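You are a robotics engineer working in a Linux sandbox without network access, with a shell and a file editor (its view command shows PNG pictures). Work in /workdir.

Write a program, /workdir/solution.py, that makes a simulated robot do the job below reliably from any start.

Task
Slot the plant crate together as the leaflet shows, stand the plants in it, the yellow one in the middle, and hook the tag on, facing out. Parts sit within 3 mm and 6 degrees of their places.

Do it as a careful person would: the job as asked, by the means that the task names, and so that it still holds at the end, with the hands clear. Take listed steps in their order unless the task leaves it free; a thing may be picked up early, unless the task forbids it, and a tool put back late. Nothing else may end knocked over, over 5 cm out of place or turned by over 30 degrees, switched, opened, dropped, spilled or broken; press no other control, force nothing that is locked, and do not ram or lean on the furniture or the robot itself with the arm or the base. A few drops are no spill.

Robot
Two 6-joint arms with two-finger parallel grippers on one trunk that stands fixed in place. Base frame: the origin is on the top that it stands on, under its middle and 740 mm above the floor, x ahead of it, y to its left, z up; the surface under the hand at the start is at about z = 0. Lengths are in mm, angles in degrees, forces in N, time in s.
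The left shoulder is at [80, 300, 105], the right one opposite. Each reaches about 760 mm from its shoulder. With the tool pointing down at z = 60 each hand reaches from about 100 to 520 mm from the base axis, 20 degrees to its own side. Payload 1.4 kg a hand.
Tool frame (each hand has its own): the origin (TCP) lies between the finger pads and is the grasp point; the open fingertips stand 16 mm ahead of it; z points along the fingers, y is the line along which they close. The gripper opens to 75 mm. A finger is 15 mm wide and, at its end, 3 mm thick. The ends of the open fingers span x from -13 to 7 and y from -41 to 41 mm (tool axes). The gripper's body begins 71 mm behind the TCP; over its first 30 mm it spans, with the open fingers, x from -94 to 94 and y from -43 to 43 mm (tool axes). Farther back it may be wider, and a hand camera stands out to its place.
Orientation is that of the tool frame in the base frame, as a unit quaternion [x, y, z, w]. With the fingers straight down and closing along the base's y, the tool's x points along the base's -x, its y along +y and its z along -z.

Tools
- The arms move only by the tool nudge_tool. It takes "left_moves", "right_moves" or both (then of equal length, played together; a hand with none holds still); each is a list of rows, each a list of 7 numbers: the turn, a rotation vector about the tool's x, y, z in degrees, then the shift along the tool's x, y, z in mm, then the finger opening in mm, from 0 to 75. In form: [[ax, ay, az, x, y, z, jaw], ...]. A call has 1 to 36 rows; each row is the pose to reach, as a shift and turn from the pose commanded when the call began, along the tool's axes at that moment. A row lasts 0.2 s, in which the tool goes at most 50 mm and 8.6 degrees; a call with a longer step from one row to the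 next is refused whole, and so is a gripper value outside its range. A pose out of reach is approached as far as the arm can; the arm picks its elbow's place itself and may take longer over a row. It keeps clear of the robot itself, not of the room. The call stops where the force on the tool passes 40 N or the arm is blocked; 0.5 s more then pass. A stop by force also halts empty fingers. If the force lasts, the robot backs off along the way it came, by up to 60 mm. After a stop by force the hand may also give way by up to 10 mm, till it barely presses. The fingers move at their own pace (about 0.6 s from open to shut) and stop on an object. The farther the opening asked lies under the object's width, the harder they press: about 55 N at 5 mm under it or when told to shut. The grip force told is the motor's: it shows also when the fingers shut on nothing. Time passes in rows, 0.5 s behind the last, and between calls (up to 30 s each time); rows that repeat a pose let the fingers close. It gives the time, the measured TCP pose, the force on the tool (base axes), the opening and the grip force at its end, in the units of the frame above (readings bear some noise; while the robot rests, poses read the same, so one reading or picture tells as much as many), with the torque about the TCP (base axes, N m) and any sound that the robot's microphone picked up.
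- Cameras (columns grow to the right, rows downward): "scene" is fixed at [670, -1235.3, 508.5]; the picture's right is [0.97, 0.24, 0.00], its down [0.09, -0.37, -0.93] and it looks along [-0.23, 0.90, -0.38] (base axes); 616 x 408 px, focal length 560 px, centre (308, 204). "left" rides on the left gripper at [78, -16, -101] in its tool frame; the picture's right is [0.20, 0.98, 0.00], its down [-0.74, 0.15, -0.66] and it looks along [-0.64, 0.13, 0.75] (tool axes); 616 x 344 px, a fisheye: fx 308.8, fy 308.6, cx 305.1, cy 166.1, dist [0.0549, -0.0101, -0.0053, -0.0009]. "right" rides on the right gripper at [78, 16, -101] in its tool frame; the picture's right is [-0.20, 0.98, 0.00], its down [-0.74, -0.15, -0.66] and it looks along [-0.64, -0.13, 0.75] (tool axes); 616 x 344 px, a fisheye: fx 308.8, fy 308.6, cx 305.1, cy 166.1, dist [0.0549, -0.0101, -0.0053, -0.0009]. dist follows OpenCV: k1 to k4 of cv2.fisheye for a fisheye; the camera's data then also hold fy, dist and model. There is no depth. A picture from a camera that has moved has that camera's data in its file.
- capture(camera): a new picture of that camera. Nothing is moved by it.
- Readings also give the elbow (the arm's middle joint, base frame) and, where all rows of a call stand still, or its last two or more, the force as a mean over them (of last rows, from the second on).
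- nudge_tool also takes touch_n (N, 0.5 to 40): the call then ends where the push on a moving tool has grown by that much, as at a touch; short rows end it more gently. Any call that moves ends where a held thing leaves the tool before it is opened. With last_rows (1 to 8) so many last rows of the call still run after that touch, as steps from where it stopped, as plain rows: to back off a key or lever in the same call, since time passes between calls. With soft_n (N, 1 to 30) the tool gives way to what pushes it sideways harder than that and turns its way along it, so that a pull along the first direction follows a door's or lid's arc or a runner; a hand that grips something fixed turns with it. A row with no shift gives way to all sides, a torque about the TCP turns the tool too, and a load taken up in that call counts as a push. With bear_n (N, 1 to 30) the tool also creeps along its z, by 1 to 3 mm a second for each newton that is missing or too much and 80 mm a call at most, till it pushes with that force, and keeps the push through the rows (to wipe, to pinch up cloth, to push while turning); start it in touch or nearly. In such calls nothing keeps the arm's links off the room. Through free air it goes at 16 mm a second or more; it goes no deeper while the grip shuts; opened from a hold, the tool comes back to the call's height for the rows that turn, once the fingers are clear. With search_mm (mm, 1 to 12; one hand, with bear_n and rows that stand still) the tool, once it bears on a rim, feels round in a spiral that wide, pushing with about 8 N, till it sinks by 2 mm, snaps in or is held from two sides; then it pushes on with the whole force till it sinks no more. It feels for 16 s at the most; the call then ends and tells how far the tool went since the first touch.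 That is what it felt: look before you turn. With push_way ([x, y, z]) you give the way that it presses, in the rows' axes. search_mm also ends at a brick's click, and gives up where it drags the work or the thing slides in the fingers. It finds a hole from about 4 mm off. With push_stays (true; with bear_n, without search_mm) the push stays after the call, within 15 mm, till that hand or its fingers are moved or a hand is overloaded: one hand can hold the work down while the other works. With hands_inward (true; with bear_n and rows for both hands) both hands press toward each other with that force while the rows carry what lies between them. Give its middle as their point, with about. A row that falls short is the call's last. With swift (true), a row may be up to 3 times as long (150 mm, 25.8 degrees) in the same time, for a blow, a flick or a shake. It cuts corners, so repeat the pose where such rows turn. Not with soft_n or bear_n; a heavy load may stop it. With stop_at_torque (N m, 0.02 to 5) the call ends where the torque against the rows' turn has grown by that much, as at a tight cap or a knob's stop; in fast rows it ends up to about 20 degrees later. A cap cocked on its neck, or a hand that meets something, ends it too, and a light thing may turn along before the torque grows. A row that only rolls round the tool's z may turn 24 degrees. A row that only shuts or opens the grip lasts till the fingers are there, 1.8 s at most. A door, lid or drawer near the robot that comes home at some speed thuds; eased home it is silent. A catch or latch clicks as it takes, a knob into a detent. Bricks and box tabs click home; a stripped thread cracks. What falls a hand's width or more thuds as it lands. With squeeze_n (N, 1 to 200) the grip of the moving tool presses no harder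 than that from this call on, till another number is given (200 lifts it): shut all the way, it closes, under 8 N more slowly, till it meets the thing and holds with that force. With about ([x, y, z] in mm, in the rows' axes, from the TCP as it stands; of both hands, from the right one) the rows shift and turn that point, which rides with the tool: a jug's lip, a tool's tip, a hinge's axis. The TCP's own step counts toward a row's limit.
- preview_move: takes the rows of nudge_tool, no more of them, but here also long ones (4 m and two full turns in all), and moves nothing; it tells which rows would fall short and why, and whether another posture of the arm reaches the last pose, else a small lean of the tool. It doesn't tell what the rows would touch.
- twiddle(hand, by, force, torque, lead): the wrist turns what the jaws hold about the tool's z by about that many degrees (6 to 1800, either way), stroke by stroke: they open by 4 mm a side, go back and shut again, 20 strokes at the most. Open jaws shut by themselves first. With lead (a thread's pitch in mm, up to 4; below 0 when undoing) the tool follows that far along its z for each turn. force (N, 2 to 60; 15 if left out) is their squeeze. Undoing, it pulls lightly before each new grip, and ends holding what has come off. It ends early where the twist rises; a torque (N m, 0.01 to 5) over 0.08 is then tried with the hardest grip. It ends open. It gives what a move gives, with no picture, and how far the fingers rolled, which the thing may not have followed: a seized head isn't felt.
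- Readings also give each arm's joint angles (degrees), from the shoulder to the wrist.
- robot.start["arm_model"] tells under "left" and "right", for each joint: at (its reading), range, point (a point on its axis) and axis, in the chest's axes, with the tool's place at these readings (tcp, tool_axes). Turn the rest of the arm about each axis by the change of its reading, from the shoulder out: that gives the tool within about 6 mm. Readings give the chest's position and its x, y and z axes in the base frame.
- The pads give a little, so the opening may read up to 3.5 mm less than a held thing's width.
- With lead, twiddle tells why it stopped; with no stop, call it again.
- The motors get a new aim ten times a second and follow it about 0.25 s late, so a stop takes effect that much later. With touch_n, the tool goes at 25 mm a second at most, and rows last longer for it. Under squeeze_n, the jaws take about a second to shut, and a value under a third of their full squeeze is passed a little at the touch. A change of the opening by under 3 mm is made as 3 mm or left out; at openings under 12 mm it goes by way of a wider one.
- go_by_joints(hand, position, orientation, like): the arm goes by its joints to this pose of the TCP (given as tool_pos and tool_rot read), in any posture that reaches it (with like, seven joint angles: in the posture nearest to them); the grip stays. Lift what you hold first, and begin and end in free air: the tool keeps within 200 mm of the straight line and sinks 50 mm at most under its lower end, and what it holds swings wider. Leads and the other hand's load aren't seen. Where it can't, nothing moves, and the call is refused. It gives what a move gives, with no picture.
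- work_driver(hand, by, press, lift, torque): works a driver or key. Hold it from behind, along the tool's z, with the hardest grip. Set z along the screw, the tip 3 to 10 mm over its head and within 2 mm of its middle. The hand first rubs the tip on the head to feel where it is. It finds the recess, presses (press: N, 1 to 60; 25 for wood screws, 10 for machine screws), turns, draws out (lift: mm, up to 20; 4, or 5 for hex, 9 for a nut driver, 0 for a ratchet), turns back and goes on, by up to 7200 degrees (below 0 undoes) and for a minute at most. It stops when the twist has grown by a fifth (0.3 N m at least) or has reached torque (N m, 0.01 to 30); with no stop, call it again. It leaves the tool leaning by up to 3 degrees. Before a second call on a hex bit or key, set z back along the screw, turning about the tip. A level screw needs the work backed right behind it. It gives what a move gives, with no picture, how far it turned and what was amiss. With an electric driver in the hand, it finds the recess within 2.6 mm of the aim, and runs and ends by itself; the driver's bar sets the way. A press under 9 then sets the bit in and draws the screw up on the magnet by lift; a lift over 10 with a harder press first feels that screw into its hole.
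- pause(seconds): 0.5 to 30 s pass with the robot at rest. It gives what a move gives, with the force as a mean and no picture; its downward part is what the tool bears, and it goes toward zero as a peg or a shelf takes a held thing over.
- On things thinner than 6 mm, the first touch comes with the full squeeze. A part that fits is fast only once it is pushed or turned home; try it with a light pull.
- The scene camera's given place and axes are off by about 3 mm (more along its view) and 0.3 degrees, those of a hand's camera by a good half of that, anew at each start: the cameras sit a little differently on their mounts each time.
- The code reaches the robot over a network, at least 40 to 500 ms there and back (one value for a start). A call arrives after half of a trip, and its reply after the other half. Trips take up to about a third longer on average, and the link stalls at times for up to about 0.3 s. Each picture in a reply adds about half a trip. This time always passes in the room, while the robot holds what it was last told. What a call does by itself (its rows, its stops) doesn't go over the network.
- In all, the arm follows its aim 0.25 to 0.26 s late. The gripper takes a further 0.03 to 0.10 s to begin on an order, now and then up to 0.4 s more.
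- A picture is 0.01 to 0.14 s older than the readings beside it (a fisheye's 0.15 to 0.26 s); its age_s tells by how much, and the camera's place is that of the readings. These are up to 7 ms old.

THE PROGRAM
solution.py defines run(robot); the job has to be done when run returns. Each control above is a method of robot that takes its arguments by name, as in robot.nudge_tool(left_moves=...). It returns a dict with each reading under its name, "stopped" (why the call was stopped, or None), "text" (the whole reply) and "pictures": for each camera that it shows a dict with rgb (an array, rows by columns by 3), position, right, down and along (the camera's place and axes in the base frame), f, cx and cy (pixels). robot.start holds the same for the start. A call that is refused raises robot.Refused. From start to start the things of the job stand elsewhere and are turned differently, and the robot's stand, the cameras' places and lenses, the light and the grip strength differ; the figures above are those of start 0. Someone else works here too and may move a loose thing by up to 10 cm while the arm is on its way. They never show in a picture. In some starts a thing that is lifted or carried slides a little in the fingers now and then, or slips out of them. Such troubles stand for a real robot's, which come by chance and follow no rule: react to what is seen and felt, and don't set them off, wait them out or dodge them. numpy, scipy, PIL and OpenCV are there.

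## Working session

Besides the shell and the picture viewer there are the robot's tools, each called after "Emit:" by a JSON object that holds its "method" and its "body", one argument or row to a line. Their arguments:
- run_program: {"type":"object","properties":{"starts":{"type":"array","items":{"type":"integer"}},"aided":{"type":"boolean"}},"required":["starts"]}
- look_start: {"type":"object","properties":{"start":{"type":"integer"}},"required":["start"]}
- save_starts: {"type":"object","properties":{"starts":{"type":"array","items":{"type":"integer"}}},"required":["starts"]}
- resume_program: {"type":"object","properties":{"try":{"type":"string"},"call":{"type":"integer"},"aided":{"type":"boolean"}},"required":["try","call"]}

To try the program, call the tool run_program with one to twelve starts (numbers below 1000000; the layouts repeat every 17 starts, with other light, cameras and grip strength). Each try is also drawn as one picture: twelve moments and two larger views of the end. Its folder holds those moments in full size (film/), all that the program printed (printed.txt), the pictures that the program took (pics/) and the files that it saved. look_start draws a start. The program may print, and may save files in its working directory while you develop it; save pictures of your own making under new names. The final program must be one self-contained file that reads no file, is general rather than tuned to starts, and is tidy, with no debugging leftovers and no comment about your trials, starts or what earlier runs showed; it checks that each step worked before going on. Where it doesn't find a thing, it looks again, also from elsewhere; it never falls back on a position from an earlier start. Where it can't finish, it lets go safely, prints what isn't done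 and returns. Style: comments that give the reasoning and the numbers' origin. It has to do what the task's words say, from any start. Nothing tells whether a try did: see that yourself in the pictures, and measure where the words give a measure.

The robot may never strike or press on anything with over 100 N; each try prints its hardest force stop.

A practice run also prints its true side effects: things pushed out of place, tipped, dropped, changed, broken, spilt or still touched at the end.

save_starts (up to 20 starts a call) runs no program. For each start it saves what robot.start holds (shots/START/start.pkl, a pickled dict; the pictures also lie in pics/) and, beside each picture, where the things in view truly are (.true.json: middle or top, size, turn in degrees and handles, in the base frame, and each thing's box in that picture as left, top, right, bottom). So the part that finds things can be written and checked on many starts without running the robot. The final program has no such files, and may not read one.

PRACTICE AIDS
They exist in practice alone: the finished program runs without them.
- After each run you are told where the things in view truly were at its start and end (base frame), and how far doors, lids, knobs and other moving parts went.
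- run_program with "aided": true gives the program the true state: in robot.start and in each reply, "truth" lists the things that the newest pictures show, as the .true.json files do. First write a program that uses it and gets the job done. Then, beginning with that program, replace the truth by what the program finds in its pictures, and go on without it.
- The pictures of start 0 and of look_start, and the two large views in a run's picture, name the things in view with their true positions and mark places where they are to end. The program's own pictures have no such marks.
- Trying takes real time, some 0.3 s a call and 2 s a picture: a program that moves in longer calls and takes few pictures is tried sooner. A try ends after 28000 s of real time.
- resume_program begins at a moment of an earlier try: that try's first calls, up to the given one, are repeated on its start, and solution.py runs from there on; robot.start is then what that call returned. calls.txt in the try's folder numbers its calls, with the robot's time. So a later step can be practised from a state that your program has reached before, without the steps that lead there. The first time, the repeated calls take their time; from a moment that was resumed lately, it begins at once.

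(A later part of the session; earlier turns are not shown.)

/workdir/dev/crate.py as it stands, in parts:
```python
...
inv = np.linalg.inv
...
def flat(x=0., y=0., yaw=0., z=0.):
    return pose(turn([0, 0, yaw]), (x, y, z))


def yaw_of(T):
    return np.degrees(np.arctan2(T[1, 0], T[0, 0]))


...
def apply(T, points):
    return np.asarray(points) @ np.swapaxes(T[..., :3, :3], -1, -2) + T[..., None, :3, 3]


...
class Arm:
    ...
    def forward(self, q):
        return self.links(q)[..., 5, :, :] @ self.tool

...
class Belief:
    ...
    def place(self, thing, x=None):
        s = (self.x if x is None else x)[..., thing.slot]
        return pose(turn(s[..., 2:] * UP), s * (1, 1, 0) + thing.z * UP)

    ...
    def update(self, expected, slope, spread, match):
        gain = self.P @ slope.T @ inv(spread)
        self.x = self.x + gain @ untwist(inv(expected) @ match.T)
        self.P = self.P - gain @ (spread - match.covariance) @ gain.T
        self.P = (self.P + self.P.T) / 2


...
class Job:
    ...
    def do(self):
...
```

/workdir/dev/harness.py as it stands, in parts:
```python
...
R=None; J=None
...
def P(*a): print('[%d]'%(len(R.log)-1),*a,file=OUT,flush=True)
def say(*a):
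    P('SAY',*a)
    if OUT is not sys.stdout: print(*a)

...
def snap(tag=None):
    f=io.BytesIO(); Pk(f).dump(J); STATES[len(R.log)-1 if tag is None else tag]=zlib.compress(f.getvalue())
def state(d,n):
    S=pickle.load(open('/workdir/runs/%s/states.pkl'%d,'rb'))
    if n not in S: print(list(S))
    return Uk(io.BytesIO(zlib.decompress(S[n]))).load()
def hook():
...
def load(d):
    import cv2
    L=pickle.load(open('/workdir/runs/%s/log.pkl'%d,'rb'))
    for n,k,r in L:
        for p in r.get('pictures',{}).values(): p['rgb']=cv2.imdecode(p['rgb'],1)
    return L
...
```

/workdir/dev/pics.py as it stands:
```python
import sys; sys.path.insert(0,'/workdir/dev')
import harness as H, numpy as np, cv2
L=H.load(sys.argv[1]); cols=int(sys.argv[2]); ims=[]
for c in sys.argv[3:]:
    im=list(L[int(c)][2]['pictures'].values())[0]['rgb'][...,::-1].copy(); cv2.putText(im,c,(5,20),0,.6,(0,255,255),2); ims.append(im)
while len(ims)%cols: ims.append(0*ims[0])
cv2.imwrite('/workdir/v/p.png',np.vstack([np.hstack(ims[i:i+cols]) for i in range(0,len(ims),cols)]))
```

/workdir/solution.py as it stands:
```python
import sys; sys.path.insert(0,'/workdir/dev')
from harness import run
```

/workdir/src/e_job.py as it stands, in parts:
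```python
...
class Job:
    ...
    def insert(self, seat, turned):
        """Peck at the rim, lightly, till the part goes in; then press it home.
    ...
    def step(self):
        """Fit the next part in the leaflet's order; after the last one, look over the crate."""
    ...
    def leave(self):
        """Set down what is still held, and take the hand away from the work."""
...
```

Emit:
{"method": "run_program", "body": {
  "starts": [10,33,34,35,36,37,38,39,40]
}}

```text
start 10: the program ran to its end; ended at 536 s after 334 calls; force stops 0; side effects: none; picture: runs/024_start10/film.png
truly, at the start (base frame, mm): crate floor middle [416.0, -321.0, 10.0], turned -48.0 degrees; grooved corner post middle [87.0, -78.0, 44.0], turned -51.0 degrees; grooved corner post middle [119.0, -119.0, 44.0], turned 39.0 degrees; grooved corner post middle [152.0, -160.0, 44.0], turned 39.0 degrees; grooved corner post middle [184.0, -200.0, 44.0], turned -51.0 degrees; long slat middle [315.0, 4.0, 33.0], turned -51.0 degrees; long slat middle [268.0, -33.0, 33.0], turned -51.0 degrees; end slat middle [170.0, -38.0, 33.0], turned -51.0 degrees; end slat middle [242.0, -129.0, 33.0], turned -51.0 degrees; pink dwarf dianthus middle [619.0, -459.0, 54.0], turned 44.0 degrees; yellow dwarf dianthus middle [717.0, -531.0, 54.0], turned 114.0 degrees; pink dwarf dianthus middle [726.0, -425.0, 54.0], turned -176.0 degrees; chalk tag middle [596.0, -564.0, 34.0], turned -46.0 degrees; crate timber board middle [221.0, -71.0, 10.0], turned -51.0 degrees; plant crate leaflet middle [616.0, -27.0, 133.0], turned -48.0 degrees; crate plant board middle [668.0, -495.0, 24.0], turned -46.0 degrees
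truly, at the end (base frame, mm): crate floor middle [416.0, -321.0, 10.0], turned -48.0 degrees; grooved corner post middle [525.0, -373.0, 44.0], turned 131.0 degrees; grooved corner post middle [374.0, -208.0, 44.0], turned -138.0 degrees; grooved corner post middle [458.0, -434.0, 44.0], turned 42.0 degrees; grooved corner post middle [307.0, -268.0, 44.0], turned -48.0 degrees; long slat middle [380.0, -352.0, 45.0], turned 132.0 degrees; long slat middle [452.0, -289.0, 45.0], turned 132.0 degrees; end slat middle [493.0, -406.0, 45.0], turned -138.0 degrees; end slat middle [339.0, -236.0, 45.0], turned 42.0 degrees; pink dwarf dianthus middle [663.0, -444.0, 34.0], turned 105.0 degrees; yellow dwarf dianthus middle [717.0, -531.0, 54.0], turned 114.0 degrees; pink dwarf dianthus middle [732.0, -423.0, 54.0], turned -175.0 degrees; chalk tag middle [596.0, -564.0, 34.0], turned -46.0 degrees; plant crate leaflet middle [616.0, -27.0, 133.0], turned -48.0 degrees; crate timber board middle [221.0, -71.0, 10.0], turned -51.0 degrees; crate plant board middle [668.0, -495.0, 24.0], turned -46.0 degrees
Trying again: a part has slipped
Trying again: the pink plant is not where it was
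Stopped: the pink plant cannot be found.  Not done: plant, plant, plant, tag.

start 33: the program ran to its end; ended at 666 s after 400 calls; force stops 0; side effects: none; picture: runs/024_start33/film.png
truly, at the start (base frame, mm): crate floor middle [407.0, -301.0, 10.0], turned -45.0 degrees; grooved corner post middle [110.0, -113.0, 44.0], turned -41.0 degrees; grooved corner post middle [149.0, -148.0, 44.0], turned 49.0 degrees; grooved corner post middle [188.0, -182.0, 44.0], turned 49.0 degrees; grooved corner post middle [228.0, -216.0, 44.0], turned -41.0 degrees; long slat middle [320.0, 8.0, 33.0], turned -41.0 degrees; long slat middle [281.0, -37.0, 33.0], turned -41.0 degrees; end slat middle [185.0, -59.0, 33.0], turned -41.0 degrees; end slat middle [272.0, -135.0, 33.0], turned -41.0 degrees; pink dwarf dianthus middle [585.0, -459.0, 54.0], turned 57.0 degrees; yellow dwarf dianthus middle [697.0, -508.0, 54.0], turned 127.0 degrees; pink dwarf dianthus middle [682.0, -403.0, 54.0], turned -163.0 degrees; chalk tag middle [586.0, -567.0, 34.0], turned -33.0 degrees; crate timber board middle [241.0, -82.0, 10.0], turned -41.0 degrees; crate plant board middle [641.0, -484.0, 24.0], turned -33.0 degrees; plant crate leaflet middle [626.0, -21.0, 133.0], turned -47.0 degrees
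truly, at the end (base frame, mm): crate floor middle [407.0, -301.0, 10.0], turned -45.0 degrees; grooved corner post middle [517.0, -348.0, 44.0], turned 135.0 degrees; grooved corner post middle [295.0, -253.0, 44.0], turned -45.0 degrees; grooved corner post middle [454.0, -411.0, 44.0], turned 45.0 degrees; grooved corner post middle [359.0, -189.0, 44.0], turned -133.0 degrees; long slat middle [373.0, -334.0, 45.0], turned -45.0 degrees; long slat middle [439.0, -266.0, 45.0], turned -45.0 degrees; end slat middle [487.0, -381.0, 45.0], turned -135.0 degrees; end slat middle [325.0, -220.0, 45.0], turned 43.0 degrees; pink dwarf dianthus middle [360.0, -256.0, 54.0], turned 117.0 degrees; yellow dwarf dianthus middle [408.0, -301.0, 54.0], turned -173.0 degrees; pink dwarf dianthus middle [451.0, -347.0, 54.0], turned -159.0 degrees; chalk tag middle [373.0, -334.0, 56.0], turned -45.0 degrees; crate timber board middle [241.0, -82.0, 10.0], turned -41.0 degrees; plant crate leaflet middle [626.0, -21.0, 133.0], turned -47.0 degrees; crate plant board middle [641.0, -484.0, 24.0], turned -33.0 degrees
The crate is built, planted and tagged.

start 34: the program ran to its end; ended at 740 s after 448 calls; force stops 0; side effects: none; picture: runs/024_start34/film.png
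truly, at the start (base frame, mm): crate floor middle [467.0, -282.0, 10.0], turned -39.0 degrees; grooved corner post middle [91.0, -97.0, 44.0], turned -41.0 degrees; grooved corner post middle [130.0, -131.0, 44.0], turned 49.0 degrees; grooved corner post middle [169.0, -165.0, 44.0], turned 49.0 degrees; grooved corner post middle [209.0, -199.0, 44.0], turned -41.0 degrees; long slat middle [301.0, 26.0, 33.0], turned -41.0 degrees; long slat middle [261.0, -19.0, 33.0], turned -41.0 degrees; end slat middle [165.0, -42.0, 33.0], turned -41.0 degrees; end slat middle [253.0, -118.0, 33.0], turned -41.0 degrees; pink dwarf dianthus middle [603.0, -474.0, 54.0], turned 44.0 degrees; yellow dwarf dianthus middle [700.0, -548.0, 54.0], turned 114.0 degrees; pink dwarf dianthus middle [710.0, -442.0, 54.0], turned -176.0 degrees; chalk tag middle [579.0, -580.0, 34.0], turned -46.0 degrees; plant crate leaflet middle [563.0, 4.0, 133.0], turned -45.0 degrees; crate timber board middle [222.0, -65.0, 10.0], turned -41.0 degrees
truly, at the end (base frame, mm): crate floor middle [467.0, -282.0, 10.0], turned -39.0 degrees; grooved corner post middle [582.0, -318.0, 44.0], turned 140.0 degrees; grooved corner post middle [408.0, -176.0, 44.0], turned -129.0 degrees; grooved corner post middle [525.0, -387.0, 44.0], turned 51.0 degrees; grooved corner post middle [351.0, -246.0, 44.0], turned -39.0 degrees; long slat middle [436.0, -318.0, 45.0], turned 141.0 degrees; long slat middle [497.0, -245.0, 45.0], turned 141.0 degrees; end slat middle [555.0, -355.0, 45.0], turned -129.0 degrees; end slat middle [378.0, -209.0, 45.0], turned 51.0 degrees; pink dwarf dianthus middle [415.0, -242.0, 54.0], turned 124.0 degrees; yellow dwarf dianthus middle [466.0, -283.0, 54.0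], turned 178.0 degrees; pink dwarf dianthus middle [517.0, -324.0, 54.0], turned -156.0 degrees; chalk tag middle [437.0, -318.0, 56.0], turned -38.0 degrees; plant crate leaflet middle [563.0, 4.0, 133.0], turned -45.0 degrees; crate timber board middle [221.0, -66.0, 10.0], turned -41.0 degrees; crate plant board middle [652.0, -511.0, 24.0], turned -46.0 degrees
The crate is built, planted and tagged.

start 35: the program ran to its end; ended at 871 s after 465 calls; force stops 0; side effects: none; picture: runs/024_start35/film.png
truly, at the start (base frame, mm): crate floor middle [445.0, -216.0, 10.0], turned -47.0 degrees; grooved corner post middle [113.0, -43.0, 44.0], turned -44.0 degrees; grooved corner post middle [150.0, -79.0, 44.0], turned 46.0 degrees; grooved corner post middle [188.0, -116.0, 44.0], turned 46.0 degrees; grooved corner post middle [225.0, -152.0, 44.0], turned -44.0 degrees; long slat middle [330.0, 67.0, 33.0], turned -44.0 degrees; long slat middle [288.0, 24.0, 33.0], turned -44.0 degrees; end slat middle [190.0, 7.0, 33.0], turned -44.0 degrees; end slat middle [273.0, -74.0, 33.0], turned -44.0 degrees; pink dwarf dianthus middle [613.0, -401.0, 54.0], turned 63.0 degrees; yellow dwarf dianthus middle [730.0, -437.0, 54.0], turned 133.0 degrees; pink dwarf dianthus middle [703.0, -334.0, 54.0], turned -157.0 degrees; chalk tag middle [627.0, -508.0, 34.0], turned -27.0 degrees; crate plant board middle [671.0, -419.0, 24.0], turned -27.0 degrees; crate timber board middle [246.0, -19.0, 10.0], turned -44.0 degrees; plant crate leaflet middle [654.0, 17.0, 133.0], turned -45.0 degrees
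truly, at the end (base frame, mm): crate floor middle [445.0, -216.0, 10.0], turned -47.0 degrees; grooved corner post middle [555.0, -266.0, 44.0], turned 133.0 degrees; grooved corner post middle [335.0, -165.0, 44.0], turned -45.0 degrees; grooved corner post middle [400.0, -104.0, 44.0], turned -137.0 degrees; grooved corner post middle [490.0, -328.0, 44.0], turned 43.0 degrees; long slat middle [411.0, -248.0, 45.0], turned 133.0 degrees; long slat middle [479.0, -182.0, 45.0], turned 134.0 degrees; end slat middle [366.0, -133.0, 45.0], turned -136.0 degrees; end slat middle [524.0, -299.0, 45.0], turned 43.0 degrees; pink dwarf dianthus middle [399.0, -169.0, 54.0], turned 138.0 degrees; yellow dwarf dianthus middle [444.0, -215.0, 54.0], turned 178.0 degrees; pink dwarf dianthus middle [491.0, -264.0, 54.0], turned -141.0 degrees; chalk tag middle [411.0, -249.0, 56.0], turned -46.0 degrees; crate timber board middle [245.0, -19.0, 10.0], turned -44.0 degrees; plant crate leaflet middle [654.0, 17.0, 133.0], turned -45.0 degrees; crate plant board middle [671.0, -420.0, 24.0], turned -27.0 degrees
The crate is built, planted and tagged.

start 36: the program ran to its end; ended at 728 s after 431 calls; force stops 0; side effects: none; picture: runs/024_start36/film.png
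truly, at the start (base frame, mm): crate floor middle [374.0, -328.0, 10.0], turned -28.0 degrees; grooved corner post middle [93.0, -64.0, 44.0], turned -51.0 degrees; grooved corner post middle [126.0, -105.0, 44.0], turned 39.0 degrees; grooved corner post middle [159.0, -145.0, 44.0], turned 39.0 degrees; grooved corner post middle [192.0, -185.0, 44.0], turned -51.0 degrees; long slat middle [321.0, 20.0, 33.0], turned -51.0 degrees; long slat middle [274.0, -18.0, 33.0], turned -51.0 degrees; end slat middle [176.0, -23.0, 33.0], turned -51.0 degrees; end slat middle [249.0, -113.0, 33.0], turned -51.0 degrees; pink dwarf dianthus middle [607.0, -462.0, 54.0], turned 58.0 degrees; yellow dwarf dianthus middle [719.0, -509.0, 54.0], turned 128.0 degrees; pink dwarf dianthus middle [702.0, -404.0, 54.0], turned -162.0 degrees; chalk tag middle [610.0, -570.0, 34.0], turned -32.0 degrees; crate timber board middle [228.0, -55.0, 10.0], turned -51.0 degrees; crate plant board middle [663.0, -485.0, 24.0], turned -32.0 degrees; plant crate leaflet middle [666.0, -63.0, 133.0], turned -46.0 degrees
truly, at the end (base frame, mm): crate floor middle [374.0, -328.0, 10.0], turned -28.0 degrees; grooved corner post middle [254.0, -315.0, 44.0], turned -28.0 degrees; grooved corner post middle [297.0, -236.0, 44.0], turned -117.0 degrees; grooved corner post middle [451.0, -420.0, 44.0], turned 62.0 degrees; grooved corner post middle [494.0, -341.0, 44.0], turned 150.0 degrees; long slat middle [352.0, -369.0, 45.0], turned 152.0 degrees; long slat middle [396.0, -286.0, 45.0], turned 152.0 degrees; end slat middle [474.0, -382.0, 45.0], turned -118.0 degrees; end slat middle [273.0, -275.0, 45.0], turned 62.0 degrees; pink dwarf dianthus middle [315.0, -298.0, 54.0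], turned 119.0 degrees; yellow dwarf dianthus middle [373.0, -329.0, 54.0], turned -154.0 degrees; pink dwarf dianthus middle [433.0, -360.0, 54.0], turned -145.0 degrees; chalk tag middle [353.0, -370.0, 56.0], turned -28.0 degrees; crate timber board middle [227.0, -56.0, 10.0], turned -51.0 degrees; crate plant board middle [663.0, -486.0, 24.0], turned -32.0 degrees
Trying again: a part has slipped
The crate is built, planted and tagged.

start 37: the program ran to its end; ended at 830 s after 433 calls; force stops 0; side effects: none; picture: runs/024_start37/film.png
truly, at the start (base frame, mm): crate floor middle [451.0, -292.0, 10.0], turned -34.0 degrees; grooved corner post middle [96.0, -86.0, 44.0], turned -48.0 degrees; grooved corner post middle [130.0, -125.0, 44.0], turned 42.0 degrees; grooved corner post middle [165.0, -164.0, 44.0], turned 42.0 degrees; grooved corner post middle [200.0, -203.0, 44.0], turned -48.0 degrees; long slat middle [320.0, 8.0, 33.0], turned -48.0 degrees; long slat middle [275.0, -32.0, 33.0], turned -48.0 degrees; end slat middle [176.0, -41.0, 33.0], turned -48.0 degrees; end slat middle [253.0, -128.0, 33.0], turned -48.0 degrees; pink dwarf dianthus middle [596.0, -471.0, 54.0], turned 49.0 degrees; yellow dwarf dianthus middle [700.0, -534.0, 54.0], turned 119.0 degrees; pink dwarf dianthus middle [699.0, -428.0, 54.0], turned -171.0 degrees; chalk tag middle [583.0, -579.0, 34.0], turned -41.0 degrees; crate timber board middle [230.0, -71.0, 10.0], turned -48.0 degrees; plant crate leaflet middle [677.0, -95.0, 133.0], turned -40.0 degrees; crate plant board middle [648.0, -503.0, 24.0], turned -41.0 degrees
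truly, at the end (base frame, mm): crate floor middle [451.0, -292.0, 10.0], turned -34.0 degrees; grooved corner post middle [568.0, -317.0, 44.0], turned 144.0 degrees; grooved corner post middle [519.0, -392.0, 44.0], turned 55.0 degrees; grooved corner post middle [383.0, -192.0, 44.0], turned -124.0 degrees; grooved corner post middle [332.0, -266.0, 44.0], turned -34.0 degrees; long slat middle [424.0, -330.0, 45.0], turned 146.0 degrees; long slat middle [476.0, -252.0, 45.0], turned 146.0 degrees; end slat middle [546.0, -356.0, 45.0], turned -123.0 degrees; end slat middle [355.0, -228.0, 45.0], turned 56.0 degrees; pink dwarf dianthus middle [396.0, -256.0, 54.0], turned 127.0 degrees; yellow dwarf dianthus middle [450.0, -291.0, 54.0], turned -170.0 degrees; pink dwarf dianthus middle [504.0, -329.0, 54.0], turned -161.0 degrees; chalk tag middle [425.0, -330.0, 56.0], turned -34.0 degrees; crate timber board middle [228.0, -73.0, 10.0], turned -48.0 degrees; crate plant board middle [648.0, -502.0, 24.0], turned -41.0 degrees
The crate is built, planted and tagged.

start 38: the program ran to its end; ended at 864 s after 408 calls; force stops 0; side effects: none; picture: runs/024_start38/film.png
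truly, at the start (base frame, mm): crate floor middle [465.0, -197.0, 10.0], turned -43.0 degrees; grooved corner post middle [107.0, -46.0, 44.0], turned -44.0 degrees; grooved corner post middle [145.0, -81.0, 44.0], turned 46.0 degrees; grooved corner post middle [183.0, -117.0, 44.0], turned 46.0 degrees; grooved corner post middle [220.0, -153.0, 44.0], turned -44.0 degrees; long slat middle [323.0, 67.0, 33.0], turned -44.0 degrees; long slat middle [281.0, 23.0, 33.0], turned -44.0 degrees; end slat middle [184.0, 6.0, 33.0], turned -44.0 degrees; end slat middle [268.0, -74.0, 33.0], turned -44.0 degrees; pink dwarf dianthus middle [601.0, -393.0, 54.0], turned 56.0 degrees; yellow dwarf dianthus middle [711.0, -444.0, 54.0], turned 126.0 degrees; pink dwarf dianthus middle [698.0, -339.0, 54.0], turned -164.0 degrees; chalk tag middle [600.0, -501.0, 34.0], turned -34.0 degrees; crate plant board middle [656.0, -419.0, 24.0], turned -34.0 degrees; plant crate leaflet middle [548.0, 84.0, 133.0], turned -49.0 degrees; crate timber board middle [240.0, -20.0, 10.0], turned -44.0 degrees
truly, at the end (base frame, mm): crate floor middle [465.0, -197.0, 10.0], turned -43.0 degrees; grooved corner post middle [577.0, -240.0, 44.0], turned 136.0 degrees; grooved corner post middle [353.0, -154.0, 44.0], turned -42.0 degrees; grooved corner post middle [516.0, -306.0, 44.0], turned 47.0 degrees; long slat middle [433.0, -231.0, 45.0], turned 137.0 degrees; long slat middle [498.0, -161.0, 45.0], turned 137.0 degrees; end slat middle [548.0, -274.0, 45.0], turned -132.0 degrees; end slat middle [381.0, -120.0, 45.0], turned 47.0 degrees; pink dwarf dianthus middle [417.0, -153.0, 54.0], turned 118.0 degrees; yellow dwarf dianthus middle [465.0, -196.0, 54.0], turned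 -171.0 degrees; pink dwarf dianthus middle [513.0, -242.0, 54.0], turned -162.0 degrees; chalk tag middle [434.0, -231.0, 56.0], turned -43.0 degrees; plant crate leaflet middle [548.0, 84.0, 133.0], turned -49.0 degrees; crate timber board middle [241.0, -19.0, 10.0], turned -43.0 degrees; crate plant board middle [656.0, -418.0, 24.0], turned -34.0 degrees
The crate is built, planted and tagged.

start 39: the program ran to its end; ended at 784 s after 442 calls; force stops 0; side effects: none; picture: runs/024_start39/film.png
truly, at the start (base frame, mm): crate floor middle [409.0, -272.0, 10.0], turned -59.0 degrees; grooved corner post middle [85.0, -69.0, 44.0], turned -45.0 degrees; grooved corner post middle [122.0, -105.0, 44.0], turned 45.0 degrees; grooved corner post middle [159.0, -142.0, 44.0], turned 45.0 degrees; grooved corner post middle [195.0, -179.0, 44.0], turned -45.0 degrees; long slat middle [303.0, 39.0, 33.0], turned -45.0 degrees; long slat middle [260.0, -4.0, 33.0], turned -45.0 degrees; end slat middle [163.0, -19.0, 33.0], turned -45.0 degrees; end slat middle [245.0, -101.0, 33.0], turned -45.0 degrees; pink dwarf dianthus middle [613.0, -445.0, 54.0], turned 32.0 degrees; yellow dwarf dianthus middle [693.0, -537.0, 54.0], turned 102.0 degrees; pink dwarf dianthus middle [725.0, -435.0, 54.0], turned 172.0 degrees; chalk tag middle [568.0, -544.0, 34.0], turned -58.0 degrees; crate timber board middle [218.0, -46.0, 10.0], turned -45.0 degrees; crate plant board middle [653.0, -491.0, 24.0], turned -58.0 degrees; plant crate leaflet middle [655.0, -54.0, 133.0], turned -43.0 degrees
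truly, at the end (base frame, mm): crate floor middle [409.0, -272.0, 10.0], turned -59.0 degrees; grooved corner post middle [313.0, -199.0, 44.0], turned -59.0 degrees; grooved corner post middle [429.0, -391.0, 44.0], turned 31.0 degrees; grooved corner post middle [390.0, -152.0, 44.0], turned -149.0 degrees; grooved corner post middle [506.0, -344.0, 44.0], turned 121.0 degrees; long slat middle [369.0, -296.0, 45.0], turned 121.0 degrees; long slat middle [450.0, -246.0, 45.0], turned 121.0 degrees; end slat middle [350.0, -173.0, 45.0], turned -149.0 degrees; end slat middle [469.0, -369.0, 45.0], turned 32.0 degrees; pink dwarf dianthus middle [375.0, -216.0, 54.0], turned 79.0 degrees; yellow dwarf dianthus middle [411.0, -271.0, 54.0], turned 164.0 degrees; pink dwarf dianthus middle [445.0, -328.0, 54.0], turned -169.0 degrees; chalk tag middle [369.0, -294.0, 56.0], turned -58.0 degrees; crate timber board middle [218.0, -46.0, 10.0], turned -45.0 degrees; crate plant board middle [654.0, -491.0, 24.0], turned -58.0 degrees; plant crate leaflet middle [655.0, -54.0, 133.0], turned -43.0 degrees
The crate is built, planted and tagged.

start 40: the program ran to its end; ended at 708 s after 405 calls; force stops 0; side effects: none; picture: runs/024_start40/film.png
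truly, at the start (base frame, mm): crate floor middle [422.0, -243.0, 10.0], turned -17.0 degrees; grooved corner post middle [81.0, -81.0, 44.0], turned -42.0 degrees; grooved corner post middle [119.0, -116.0, 44.0], turned 48.0 degrees; grooved corner post middle [158.0, -151.0, 44.0], turned 48.0 degrees; grooved corner post middle [196.0, -186.0, 44.0], turned -42.0 degrees; long slat middle [293.0, 37.0, 33.0], turned -42.0 degrees; long slat middle [253.0, -8.0, 33.0], turned -42.0 degrees; end slat middle [156.0, -28.0, 33.0], turned -42.0 degrees; end slat middle [242.0, -106.0, 33.0], turned -42.0 degrees; pink dwarf dianthus middle [594.0, -504.0, 54.0], turned 71.0 degrees; yellow dwarf dianthus middle [714.0, -525.0, 54.0], turned 141.0 degrees; pink dwarf dianthus middle [674.0, -427.0, 54.0], turned -149.0 degrees; chalk tag middle [621.0, -609.0, 34.0], turned -19.0 degrees; crate timber board middle [212.0, -52.0, 10.0], turned -42.0 degrees; plant crate leaflet middle [643.0, -57.0, 133.0], turned -48.0 degrees
truly, at the end (base frame, mm): crate floor middle [422.0, -243.0, 10.0], turned -17.0 degrees; grooved corner post middle [542.0, -233.0, 44.0], turned 161.0 degrees; grooved corner post middle [328.0, -168.0, 44.0], turned -107.0 degrees; grooved corner post middle [516.0, -319.0, 44.0], turned 72.0 degrees; grooved corner post middle [302.0, -253.0, 44.0], turned -18.0 degrees; long slat middle [407.0, -288.0, 45.0], turned 163.0 degrees; long slat middle [435.0, -198.0, 45.0], turned 163.0 degrees; end slat middle [532.0, -276.0, 45.0], turned -106.0 degrees; end slat middle [313.0, -210.0, 45.0], turned 73.0 degrees; pink dwarf dianthus middle [358.0, -225.0, 54.0], turned 174.0 degrees; yellow dwarf dianthus middle [420.0, -244.0, 54.0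], turned -131.0 degrees; pink dwarf dianthus middle [484.0, -264.0, 54.0], turned -105.0 degrees; chalk tag middle [408.0, -287.0, 56.0], turned -17.0 degrees; crate timber board middle [212.0, -52.0, 10.0], turned -42.0 degrees; crate plant board middle [654.0, -515.0, 24.0], turned -19.0 degrees; plant crate leaflet middle [643.0, -57.0, 133.0], turned -48.0 degrees
The crate is built, planted and tagged.
```

```bash
cd /workdir; grep -n "SAY" runs/024_start10/detail.txt runs/024_start36/detail.txt; cat dev/show.py; n=$(grep -m1 SAY runs/024_start10/detail.txt | sed 's/\[\([0-9]*\)\].*/\1/'); python dev/show.py 024_start10 $((n-12)) $((n+12)) | cut -c1-220; n=$(grep -m1 SAY runs/024_start36/detail.txt | sed 's/\[\([0-9]*\)\].*/\1/'); python dev/show.py 024_start36 $((n-10)) $((n+22)) | cut -c1-220
```

```text
runs/024_start10/detail.txt:280:[293] SAY Trying again: a part has slipped
runs/024_start10/detail.txt:281:[294] SAY Trying again: the pink plant is not where it was
runs/024_start10/detail.txt:290:[333] SAY Stopped: the pink plant cannot be found.  Not done: plant, plant, plant, tag.
runs/024_start36/detail.txt:132:[161] SAY Trying again: a part has slipped
runs/024_start36/detail.txt:425:[430] SAY The crate is built, planted and tagged.
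import sys; sys.path.insert(0,'/workdir/dev')
import harness as H, numpy as np
L=H.load(sys.argv[1])
for i in range(int(sys.argv[2]),min(len(L),int(sys.argv[3])+1)):
    n,k,r=L[i]
    kk={a:(len(b) if a.endswith('moves') else b) for a,b in k.items()}
    last=np.round(k['right_moves'][-1],1).tolist() if 'right_moves' in k else ''
    print(i,n,kk,last,'->',r.get('time'),r.get('right_tool_pos'),'w',r.get('right_width'),'g',r.get('right_gripper_force'),'F',r.get('right_contact_force'),r.get('stopped'))
    if len(sys.argv)>4: print(r['text'])
281 capture {'camera': 'right'}  -> None None w None g None F None None
282 nudge_tool {'right_moves': 6} [-16.9, -14.3, -25.7, -42.2, -18.5, 41.0, 75.0] -> 467.0 [576.3, -467.8, 111.1] w 74.9 g 0.1 F [0.1, -0.2, 1.4] None
283 nudge_tool {'right_moves': 2} [0.0, -0.0, 0.0, -0.0, 0.0, 0.0, 75.0] -> 468.0 [576.2, -467.9, 111.0] w 74.9 g 0.0 F [0.1, 0.1, 1.1] None
284 capture {'camera': 'right'}  -> None None w None g None F None None
285 nudge_tool {'right_moves': 2} [-0.0, -0.1, -0.3, -0.3, 0.1, -0.8, 75.0] -> 469.3 [576.2, -467.9, 109.6] w 74.9 g 0.1 F [0.8, -0.1, 1.6] None
286 nudge_tool {'right_moves': 23} [0.1, 0.0, -0.1, -3.3, -0.8, 69.8, 75.0] -> 474.6 [618.1, -459.1, 55.0] w 74.9 g 0.1 F [-3.1, 0.9, -0.9] None
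287 capture {'camera': 'right'}  -> None None w None g None F None None
288 nudge_tool {'right_moves': 3} [0.0, -0.0, -0.1, -0.6, 1.0, 0.1, 75.0] -> 476.3 [618.8, -457.9, 55.1] w 74.9 g 0.0 F [-3.8, 1.1, -0.5] None
289 nudge_tool {'right_moves': 3, 'squeeze_n': 10} [-0.0, 0.0, -0.0, -0.0, 0.0, -0.0, 0.0] -> 479.2 [619.2, -458.5, 52.7] w 51.1 g 10.9 F [0.5, -0.4, 0.1] None
290 nudge_tool {'right_moves': 3} [-0.0, 0.0, -0.0, -0.0, 0.0, -0.0, 0.0] -> 480.4 [619.2, -458.5, 52.7] w 51.1 g 10.4 F [0.3, -0.1, 0.3] None
291 nudge_tool {'right_moves': 5} [-0.0, -0.0, 0.0, -6.8, 6.2, -26.1, 0.0] -> 482.0 [607.1, -453.5, 70.5] w 51.1 g 11.0 F [3.1, -2.3, -0.3] None
292 capture {'camera': 'right'}  -> None None w None g None F None None
293 nudge_tool {'right_moves': 4} [2.0, -4.3, -1.5, -36.7, 0.2, -47.1, 0.0] -> 485.3 [608.9, -452.0, 136.2] w 20.6 g 0.0 F [-8.7, 3.6, -3.7] stopped in row 4 (right hand): the held thing left the tool; the commanded pose
294 nudge_tool {'right_moves': 3} [0.0, -0.0, -0.0, 0.0, -0.0, 0.0, 0.0] -> 486.5 [609.1, -451.6, 134.7] w 0.0 g 28.0 F [-6.8, 1.0, -3.5] None
295 nudge_tool {'right_moves': 7} [15.6, 19.3, 26.1, 51.5, 35.7, -47.5, 75.0] -> 488.8 [533.4, -437.1, 133.4] w 74.9 g 0.1 F [11.8, -3.4, 3.8] None
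296 capture {'camera': 'right'}  -> None None w None g None F None None
297 nudge_tool {'right_moves': 8} [5.4, 3.3, 13.9, 147.8, -82.1, -123.9, 75.0] -> 493.3 [336.3, -464.0, 195.7] w 74.9 g 0.0 F [2.1, -1.1, 2.2] None
298 nudge_tool {'right_moves': 2} [-0.0, 0.0, 0.0, 0.0, -0.0, 0.0, 75.0] -> 494.3 [336.3, -464.0, 195.7] w 74.9 g 0.0 F [2.2, -0.8, 2.3] None
299 capture {'camera': 'right'}  -> None None w None g None F None None
300 nudge_tool {'right_moves': 4} [-5.0, -0.3, -14.1, 9.3, 82.3, -5.1, 75.0] -> 495.9 [368.1, -387.5, 193.9] w 74.9 g 0.1 F [-5.0, -0.4, -3.7] None
301 capture {'camera': 'right'}  -> None None w None g None F None None
302 nudge_tool {'right_moves': 4} [-5.0, -0.3, -14.1, 9.3, 82.3, -5.1, 75.0] -> 497.4 [380.7, -305.9, 193.7] w 74.9 g 0.0 F [1.5, 0.0, 0.5] None
303 capture {'camera': 'right'}  -> None None w None g None F None None
304 nudge_tool {'right_moves': 9} [11.7, 9.5, 43.3, 150.1, -167.7, -29.6, 75.0] -> 502.1 [226.6, -472.0, 176.7] w 74.9 g 0.0 F [3.8, -2.0, 2.6] None
305 nudge_tool {'right_moves': 2} [-0.0, 0.0, -0.0, 0.0, 0.0, -0.0, 75.0] -> 503.1 [226.7, -471.9, 176.6] w 74.9 g 0.0 F [2.0, -1.0, 1.0] None
151 nudge_tool {'right_moves': 11} [-18.6, 1.7, -64.9, -239.7, 59.5, 70.5, 30.0] -> 242.0 [318.6, -78.3, 107.1] w 30.2 g 0.1 F [-2.1, -1.9, -1.5] None
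152 capture {'camera': 'right'}  -> None None w None g None F None None
153 nudge_tool {'right_moves': 3} [0.2, -0.6, -0.2, 2.6, 0.4, 22.3, 30.0] -> 244.4 [317.2, -75.9, 85.9] w 30.2 g 0.0 F [4.7, 2.4, 1.6] None
154 nudge_tool {'right_moves': 17} [-0.0, 0.0, 0.0, 1.2, -0.4, 34.9, 30.0] -> 248.4 [312.1, -68.6, 52.7] w 30.2 g 0.0 F [0.6, -0.7, 0.6] None
155 capture {'camera': 'right'}  -> None None w None g None F None None
156 nudge_tool {'right_moves': 3} [0.2, -0.1, -0.0, -0.8, -0.3, 0.5, 30.0] -> 250.0 [311.8, -67.2, 52.2] w 30.2 g 0.0 F [-0.1, -0.8, 1.1] None
157 nudge_tool {'right_moves': 3, 'squeeze_n': 200} [0.0, -0.0, -0.0, 0.0, -0.0, -0.0, 0.0] -> 251.5 [311.8, -67.4, 51.6] w 5.0 g 59.6 F [-0.6, -0.2, -0.9] None
158 nudge_tool {'right_moves': 3} [0.0, -0.0, -0.0, 0.0, -0.0, -0.0, 0.0] -> 252.7 [311.8, -67.3, 51.6] w 5.0 g 59.5 F [-0.1, -0.8, -0.6] None
159 nudge_tool {'right_moves': 4} [0.0, -0.0, -0.0, -6.4, 0.3, -21.0, 0.0] -> 254.1 [310.7, -68.5, 66.7] w 5.0 g 60.2 F [-0.7, 0.0, -1.9] None
160 capture {'camera': 'right'}  -> None None w None g None F None None
161 nudge_tool {'right_moves': 5} [4.8, -0.3, -1.4, -18.4, 1.0, -61.1, 0.0] -> 256.3 [311.8, -67.6, 130.7] w 0.0 g 44.9 F [0.9, 0.2, -0.3] stopped in row 5 (right hand): the held thing left the tool; the commanded pose i
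162 nudge_tool {'right_moves': 3} [-0.0, -0.0, 0.0, 0.0, 0.0, 0.0, 0.0] -> 257.5 [311.8, -67.6, 130.7] w 0.0 g 44.6 F [0.3, 0.6, 0.3] None
163 nudge_tool {'right_moves': 12} [9.7, 11.9, 76.7, -49.4, 34.3, 11.8, 75.0] -> 260.5 [253.2, -49.4, 132.1] w 74.9 g 0.1 F [-2.0, -2.6, -0.8] None
164 capture {'camera': 'right'}  -> None None w None g None F None None
165 nudge_tool {'right_moves': 12} [-13.1, -8.9, -75.8, -18.4, -70.7, 21.5, 30.0] -> 264.9 [321.0, -75.9, 112.1] w 30.2 g 0.0 F [-0.8, 1.1, 0.0] None
166 capture {'camera': 'right'}  -> None None w None g None F None None
167 nudge_tool {'right_moves': 3} [-1.2, 0.2, 0.5, 8.1, -0.7, 23.6, 30.0] -> 266.4 [321.5, -77.9, 87.9] w 30.2 g 0.0 F [0.2, 1.4, 1.7] None
168 nudge_tool {'right_moves': 17} [-0.0, 0.0, 0.0, 1.1, -0.3, 35.0, 30.0] -> 270.4 [315.7, -71.4, 53.1] w 30.2 g 0.0 F [0.8, 0.0, 0.8] None
169 capture {'camera': 'right'}  -> None None w None g None F None None
170 nudge_tool {'right_moves': 3} [-0.1, -0.1, -0.1, -1.4, 0.2, 0.6, 30.0] -> 271.8 [314.6, -70.9, 52.6] w 30.2 g 0.0 F [1.2, 0.1, 0.8] None
171 nudge_tool {'right_moves': 3, 'squeeze_n': 200} [-0.0, 0.0, -0.0, -0.0, 0.0, 0.0, 0.0] -> 273.2 [314.6, -71.0, 52.4] w 5.0 g 60.0 F [-1.5, -1.7, -0.4] None
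172 nudge_tool {'right_moves': 3} [-0.0, 0.0, -0.0, -0.0, 0.0, 0.0, 0.0] -> 274.4 [314.6, -71.0, 52.4] w 5.0 g 59.6 F [-1.9, -1.7, -0.3] None
173 nudge_tool {'right_moves': 4} [0.0, -0.0, -0.0, -6.3, 0.9, -21.0, 0.0] -> 275.8 [312.9, -72.1, 68.3] w 5.0 g 60.4 F [0.1, 0.0, -2.2] None
174 capture {'camera': 'right'}  -> None None w None g None F None None
175 nudge_tool {'right_moves': 5} [9.6, -0.6, -2.9, -18.4, 2.5, -60.9, 0.0] -> 277.6 [313.0, -71.6, 133.6] w 5.0 g 59.6 F [-0.3, -0.5, -0.7] None
176 nudge_tool {'right_moves': 20} [31.8, 8.1, 130.7, 151.1, 170.1, -105.3, 0.0] -> 282.2 [283.5, -316.0, 168.0] w 5.0 g 60.3 F [-0.1, 0.0, -1.0] None
177 capture {'camera': 'right'}  -> None None w None g None F None None
178 nudge_tool {'right_moves': 5} [6.9, 0.1, 21.9, -43.1, 65.3, 40.3, 0.0] -> 284.9 [337.4, -256.3, 141.5] w 5.0 g 60.0 F [-1.5, -1.0, -0.9] None
179 capture {'camera': 'right'}  -> None None w None g None F None None
180 nudge_tool {'right_moves': 15} [0.0, -0.1, -0.2, 4.5, 1.4, 15.8, 0.0] -> 288.8 [340.8, -255.4, 126.4] w 5.0 g 59.9 F [0.6, 0.1, 1.0] None
181 capture {'camera': 'right'}  -> None None w None g None F None None
182 nudge_tool {'right_moves': 15} [-0.1, -0.3, -0.1, -1.1, 0.0, 2.1, 0.0] -> 292.7 [342.1, -255.9, 124.4] w 5.0 g 59.9 F [2.6, 0.2, 0.3] None
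183 capture {'camera': 'right'}  -> None None w None g None F None None
```

```bash
cd /workdir; python dev/pics.py 024_start10 3 287 292 296 299 301 303
```

```text
(no output)
```

View /workdir/v/p.png

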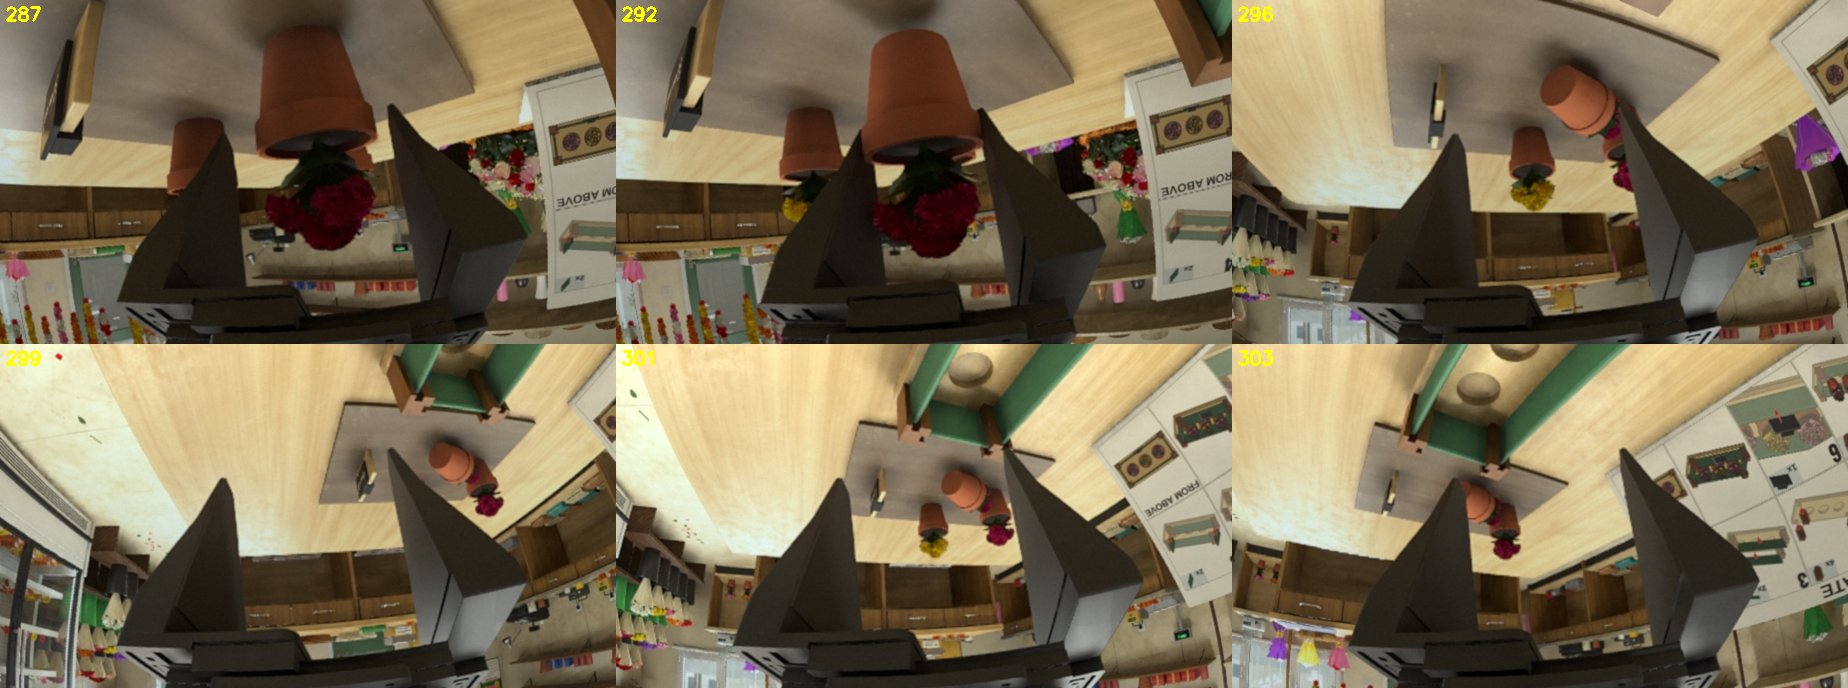

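```bash
cd /workdir; cat > dev/inject.py <<'E'
"""practice only: go on from a saved state of an earlier try, with a made-up trouble.  Settings in dev/inject.json"""
import sys,json,pickle,time,traceback,numpy as np
sys.path.insert(0,'/workdir/dev')
import harness as H, crate as C
class Done(Exception): pass
class Slippy(H.Rec):
    """opens the fingers for a moment once the tool has risen so far with a part in it"""
    rise=None; z0=None
    def nudge_tool(s,**k):
        J=H.J; fake=False
        if s.rise is not None and J.held:
            if s.z0 is None: s.z0=J.arm.forward(J.hand.command)[2,3]
            rows=np.array(k['right_moves']); T=J.arm.forward(J.hand.command)
            z=C.apply(T,rows[:,3:6])[:,2]-s.z0
            if (z>s.rise).any():
                m=int((z>s.rise).argmax()); rows=np.vstack([rows,rows[-1:],rows[-1:],rows[-1:]])[:m+3]
                rows[m:m+2,6]=min(75,J.hand.width+14); k=dict(k,right_moves=rows.tolist()); s.rise=None; fake=True
        r=s.r.nudge_tool(**k)
        if fake: r['stopped']='the held thing left the tool'; r['text']+=r['stopped']; H.P('INJECTED slip')
        s.log.append(('nudge_tool',k,r)); s.t=r['time']; return r
def run(robot):
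    cfg=json.load(open('/workdir/dev/inject.json'))
    H.OUT=open('detail.txt','w'); H.R=R=Slippy(robot); H.hook()
    J=H.J=H.state(cfg['try'],cfg['call']); R.rise=cfg.get('rise')
    exec(cfg.get('code',''),dict(J=J,C=C,np=np,H=H,shift=lambda names,*d:shift(J,names,*d)))
    J.survey=lambda:None
    n0=sum(bool(s.piece) for s in J.seats); step=J.step
    def limited():
        if sum(bool(s.piece) for s in J.seats)>=n0+cfg.get('parts',1): raise Done
        step()
    H.snap=(lambda snap:lambda *a:(J.__dict__.pop('survey',0),J.__dict__.pop('step',0),snap(*a),J.__dict__.update(step=limited)))(H.snap)
    J.step=limited
    try:
        try: J.do(); H.say('all done')
        except Done: H.say('parts done')
        except (C.GiveUp,C.Retry) as why: H.say('Stopped:',why)
        J.leave()
    except Exception: H.say(traceback.format_exc())
    finally:
        import cv2
        sys.setprofile(None); H.P('end t',R.t,'cpu %.0f'%time.process_time())
        H.snap('end'); pickle.dump(H.STATES,open('states.pkl','wb')); pickle.dump(H.OV,open('ov.pkl','wb'))
        for n,k,r in R.log:
            for p in r.get('pictures',{}).values(): p['rgb']=cv2.imencode('.png',np.ascontiguousarray(p['rgb']))[1]
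        pickle.dump(R.log,open('log.pkl','wb'))
def shift(J,names,dx,dy,yaw):
    ts=[t for t in J.things if t.name in names]; c=J.belief.place(ts[0])
    M=C.flat(dx,dy)@c@C.flat(yaw=yaw)@C.inv(c)
    for t in ts:
        T=M@J.belief.place(t); J.belief.x[t.slot]=(*T[:2,3],C.yaw_of(T))
E
cat > dev/wrapper_inject.py <<'E'
import sys; sys.path.insert(0,'/workdir/dev')
from inject import run
E
cp dev/wrapper_inject.py solution.py
grep "TAKE" runs/024_start33/detail.txt | cut -c1-110; python - <<'E'
import pickle
print(list(pickle.load(open('/workdir/runs/024_start33/states.pkl','rb'))))
E
echo '{"try":"024_start33","call":38,"parts":1,"code":"shift([\"timber board\"],36,-37,4); shift([\"crate floor\"],-50,70,-20)"}' > dev/inject.json
```

```text
[38] TAKE post timber board [  26. -110.] heading -0 tilt 15 t 31.9 cpu 50
[65] TAKE post timber board [ -78. -110.] heading 180 tilt 20 t 100.4 cpu 53
[93] TAKE post timber board [ -26.  -110.1] heading 90 tilt 10 t 147.3 cpu 57
[121] TAKE post timber board [  78.7 -109.9] heading 91 tilt 15 t 190.2 cpu 61
[148] TAKE long slat timber board [ 0.2 60.2] heading -0 tilt 15 t 229.6 cpu 64
[177] TAKE long slat timber board [ -0.1 120.5] heading -0 tilt 10 t 275.0 cpu 68
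[207] TAKE end slat timber board [-58.3 -20.3] heading 180 tilt 30 t 322.1 cpu 73
[241] TAKE end slat timber board [ 57.9 -20.2] heading 0 tilt 15 t 380.9 cpu 78
[272] TAKE plant pink plant [0. 0.] heading 0 tilt 30 t 432.2 cpu 90
[302] TAKE plant other pink plant [0. 0.] heading 15 tilt 50 t 487.9 cpu 100
[333] TAKE plant yellow plant [0. 0.] heading -15 tilt 53 t 546.0 cpu 108
[364] TAKE tag plant board [  0.5 -99.9] heading -1 tilt 35 t 601.0 cpu 115
[38, 48, 65, 76, 93, 104, 121, 131, 148, 158, 177, 188, 207, 218, 241, 252, 272, 283, 302, 313, 333, 344, 364, 375, 'end']
```

Emit:
{"method": "resume_program", "body": {
  "try": "024_start33",
  "call": 38
}}

```text
start 33: the program ran to its end; ended at 107 s after 39 calls; force stops 0; side effects: none; picture: runs/025_start33/film.png
truly, at the start (base frame, mm): crate floor middle [407.0, -301.0, 10.0], turned -45.0 degrees; grooved corner post middle [110.0, -113.0, 44.0], turned -41.0 degrees; grooved corner post middle [149.0, -148.0, 44.0], turned 49.0 degrees; grooved corner post middle [188.0, -182.0, 44.0], turned 49.0 degrees; grooved corner post middle [228.0, -216.0, 44.0], turned -41.0 degrees; long slat middle [320.0, 8.0, 33.0], turned -41.0 degrees; long slat middle [281.0, -37.0, 33.0], turned -41.0 degrees; end slat middle [185.0, -59.0, 33.0], turned -41.0 degrees; end slat middle [272.0, -135.0, 33.0], turned -41.0 degrees; pink dwarf dianthus middle [585.0, -459.0, 54.0], turned 57.0 degrees; yellow dwarf dianthus middle [697.0, -508.0, 54.0], turned 127.0 degrees; pink dwarf dianthus middle [682.0, -403.0, 54.0], turned -163.0 degrees; chalk tag middle [586.0, -567.0, 34.0], turned -33.0 degrees; crate timber board middle [241.0, -82.0, 10.0], turned -41.0 degrees; crate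 plant board middle [641.0, -484.0, 24.0], turned -33.0 degrees; plant crate leaflet middle [626.0, -21.0, 133.0], turned -47.0 degrees
truly, at the end (base frame, mm): crate floor middle [407.0, -301.0, 10.0], turned -45.0 degrees; grooved corner post middle [110.0, -113.0, 44.0], turned -41.0 degrees; grooved corner post middle [454.0, -411.0, 44.0], turned 46.0 degrees; grooved corner post middle [188.0, -182.0, 44.0], turned 49.0 degrees; grooved corner post middle [228.0, -216.0, 44.0], turned -41.0 degrees; long slat middle [320.0, 8.0, 33.0], turned -41.0 degrees; long slat middle [281.0, -37.0, 33.0], turned -41.0 degrees; end slat middle [185.0, -59.0, 33.0], turned -41.0 degrees; end slat middle [272.0, -135.0, 33.0], turned -41.0 degrees; pink dwarf dianthus middle [585.0, -459.0, 54.0], turned 57.0 degrees; yellow dwarf dianthus middle [697.0, -508.0, 54.0], turned 127.0 degrees; pink dwarf dianthus middle [682.0, -403.0, 54.0], turned -163.0 degrees; chalk tag middle [586.0, -567.0, 34.0], turned -33.0 degrees; crate timber board middle [241.0, -82.0, 10.0], turned -41.0 degrees; plant crate leaflet middle [626.0, -21.0, 133.0], turned -47.0 degrees; crate plant board middle [641.0, -484.0, 24.0], turned -33.0 degrees
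Trying again: the timber board is not where it was
Trying again: the crate floor is not where it was
parts done
```

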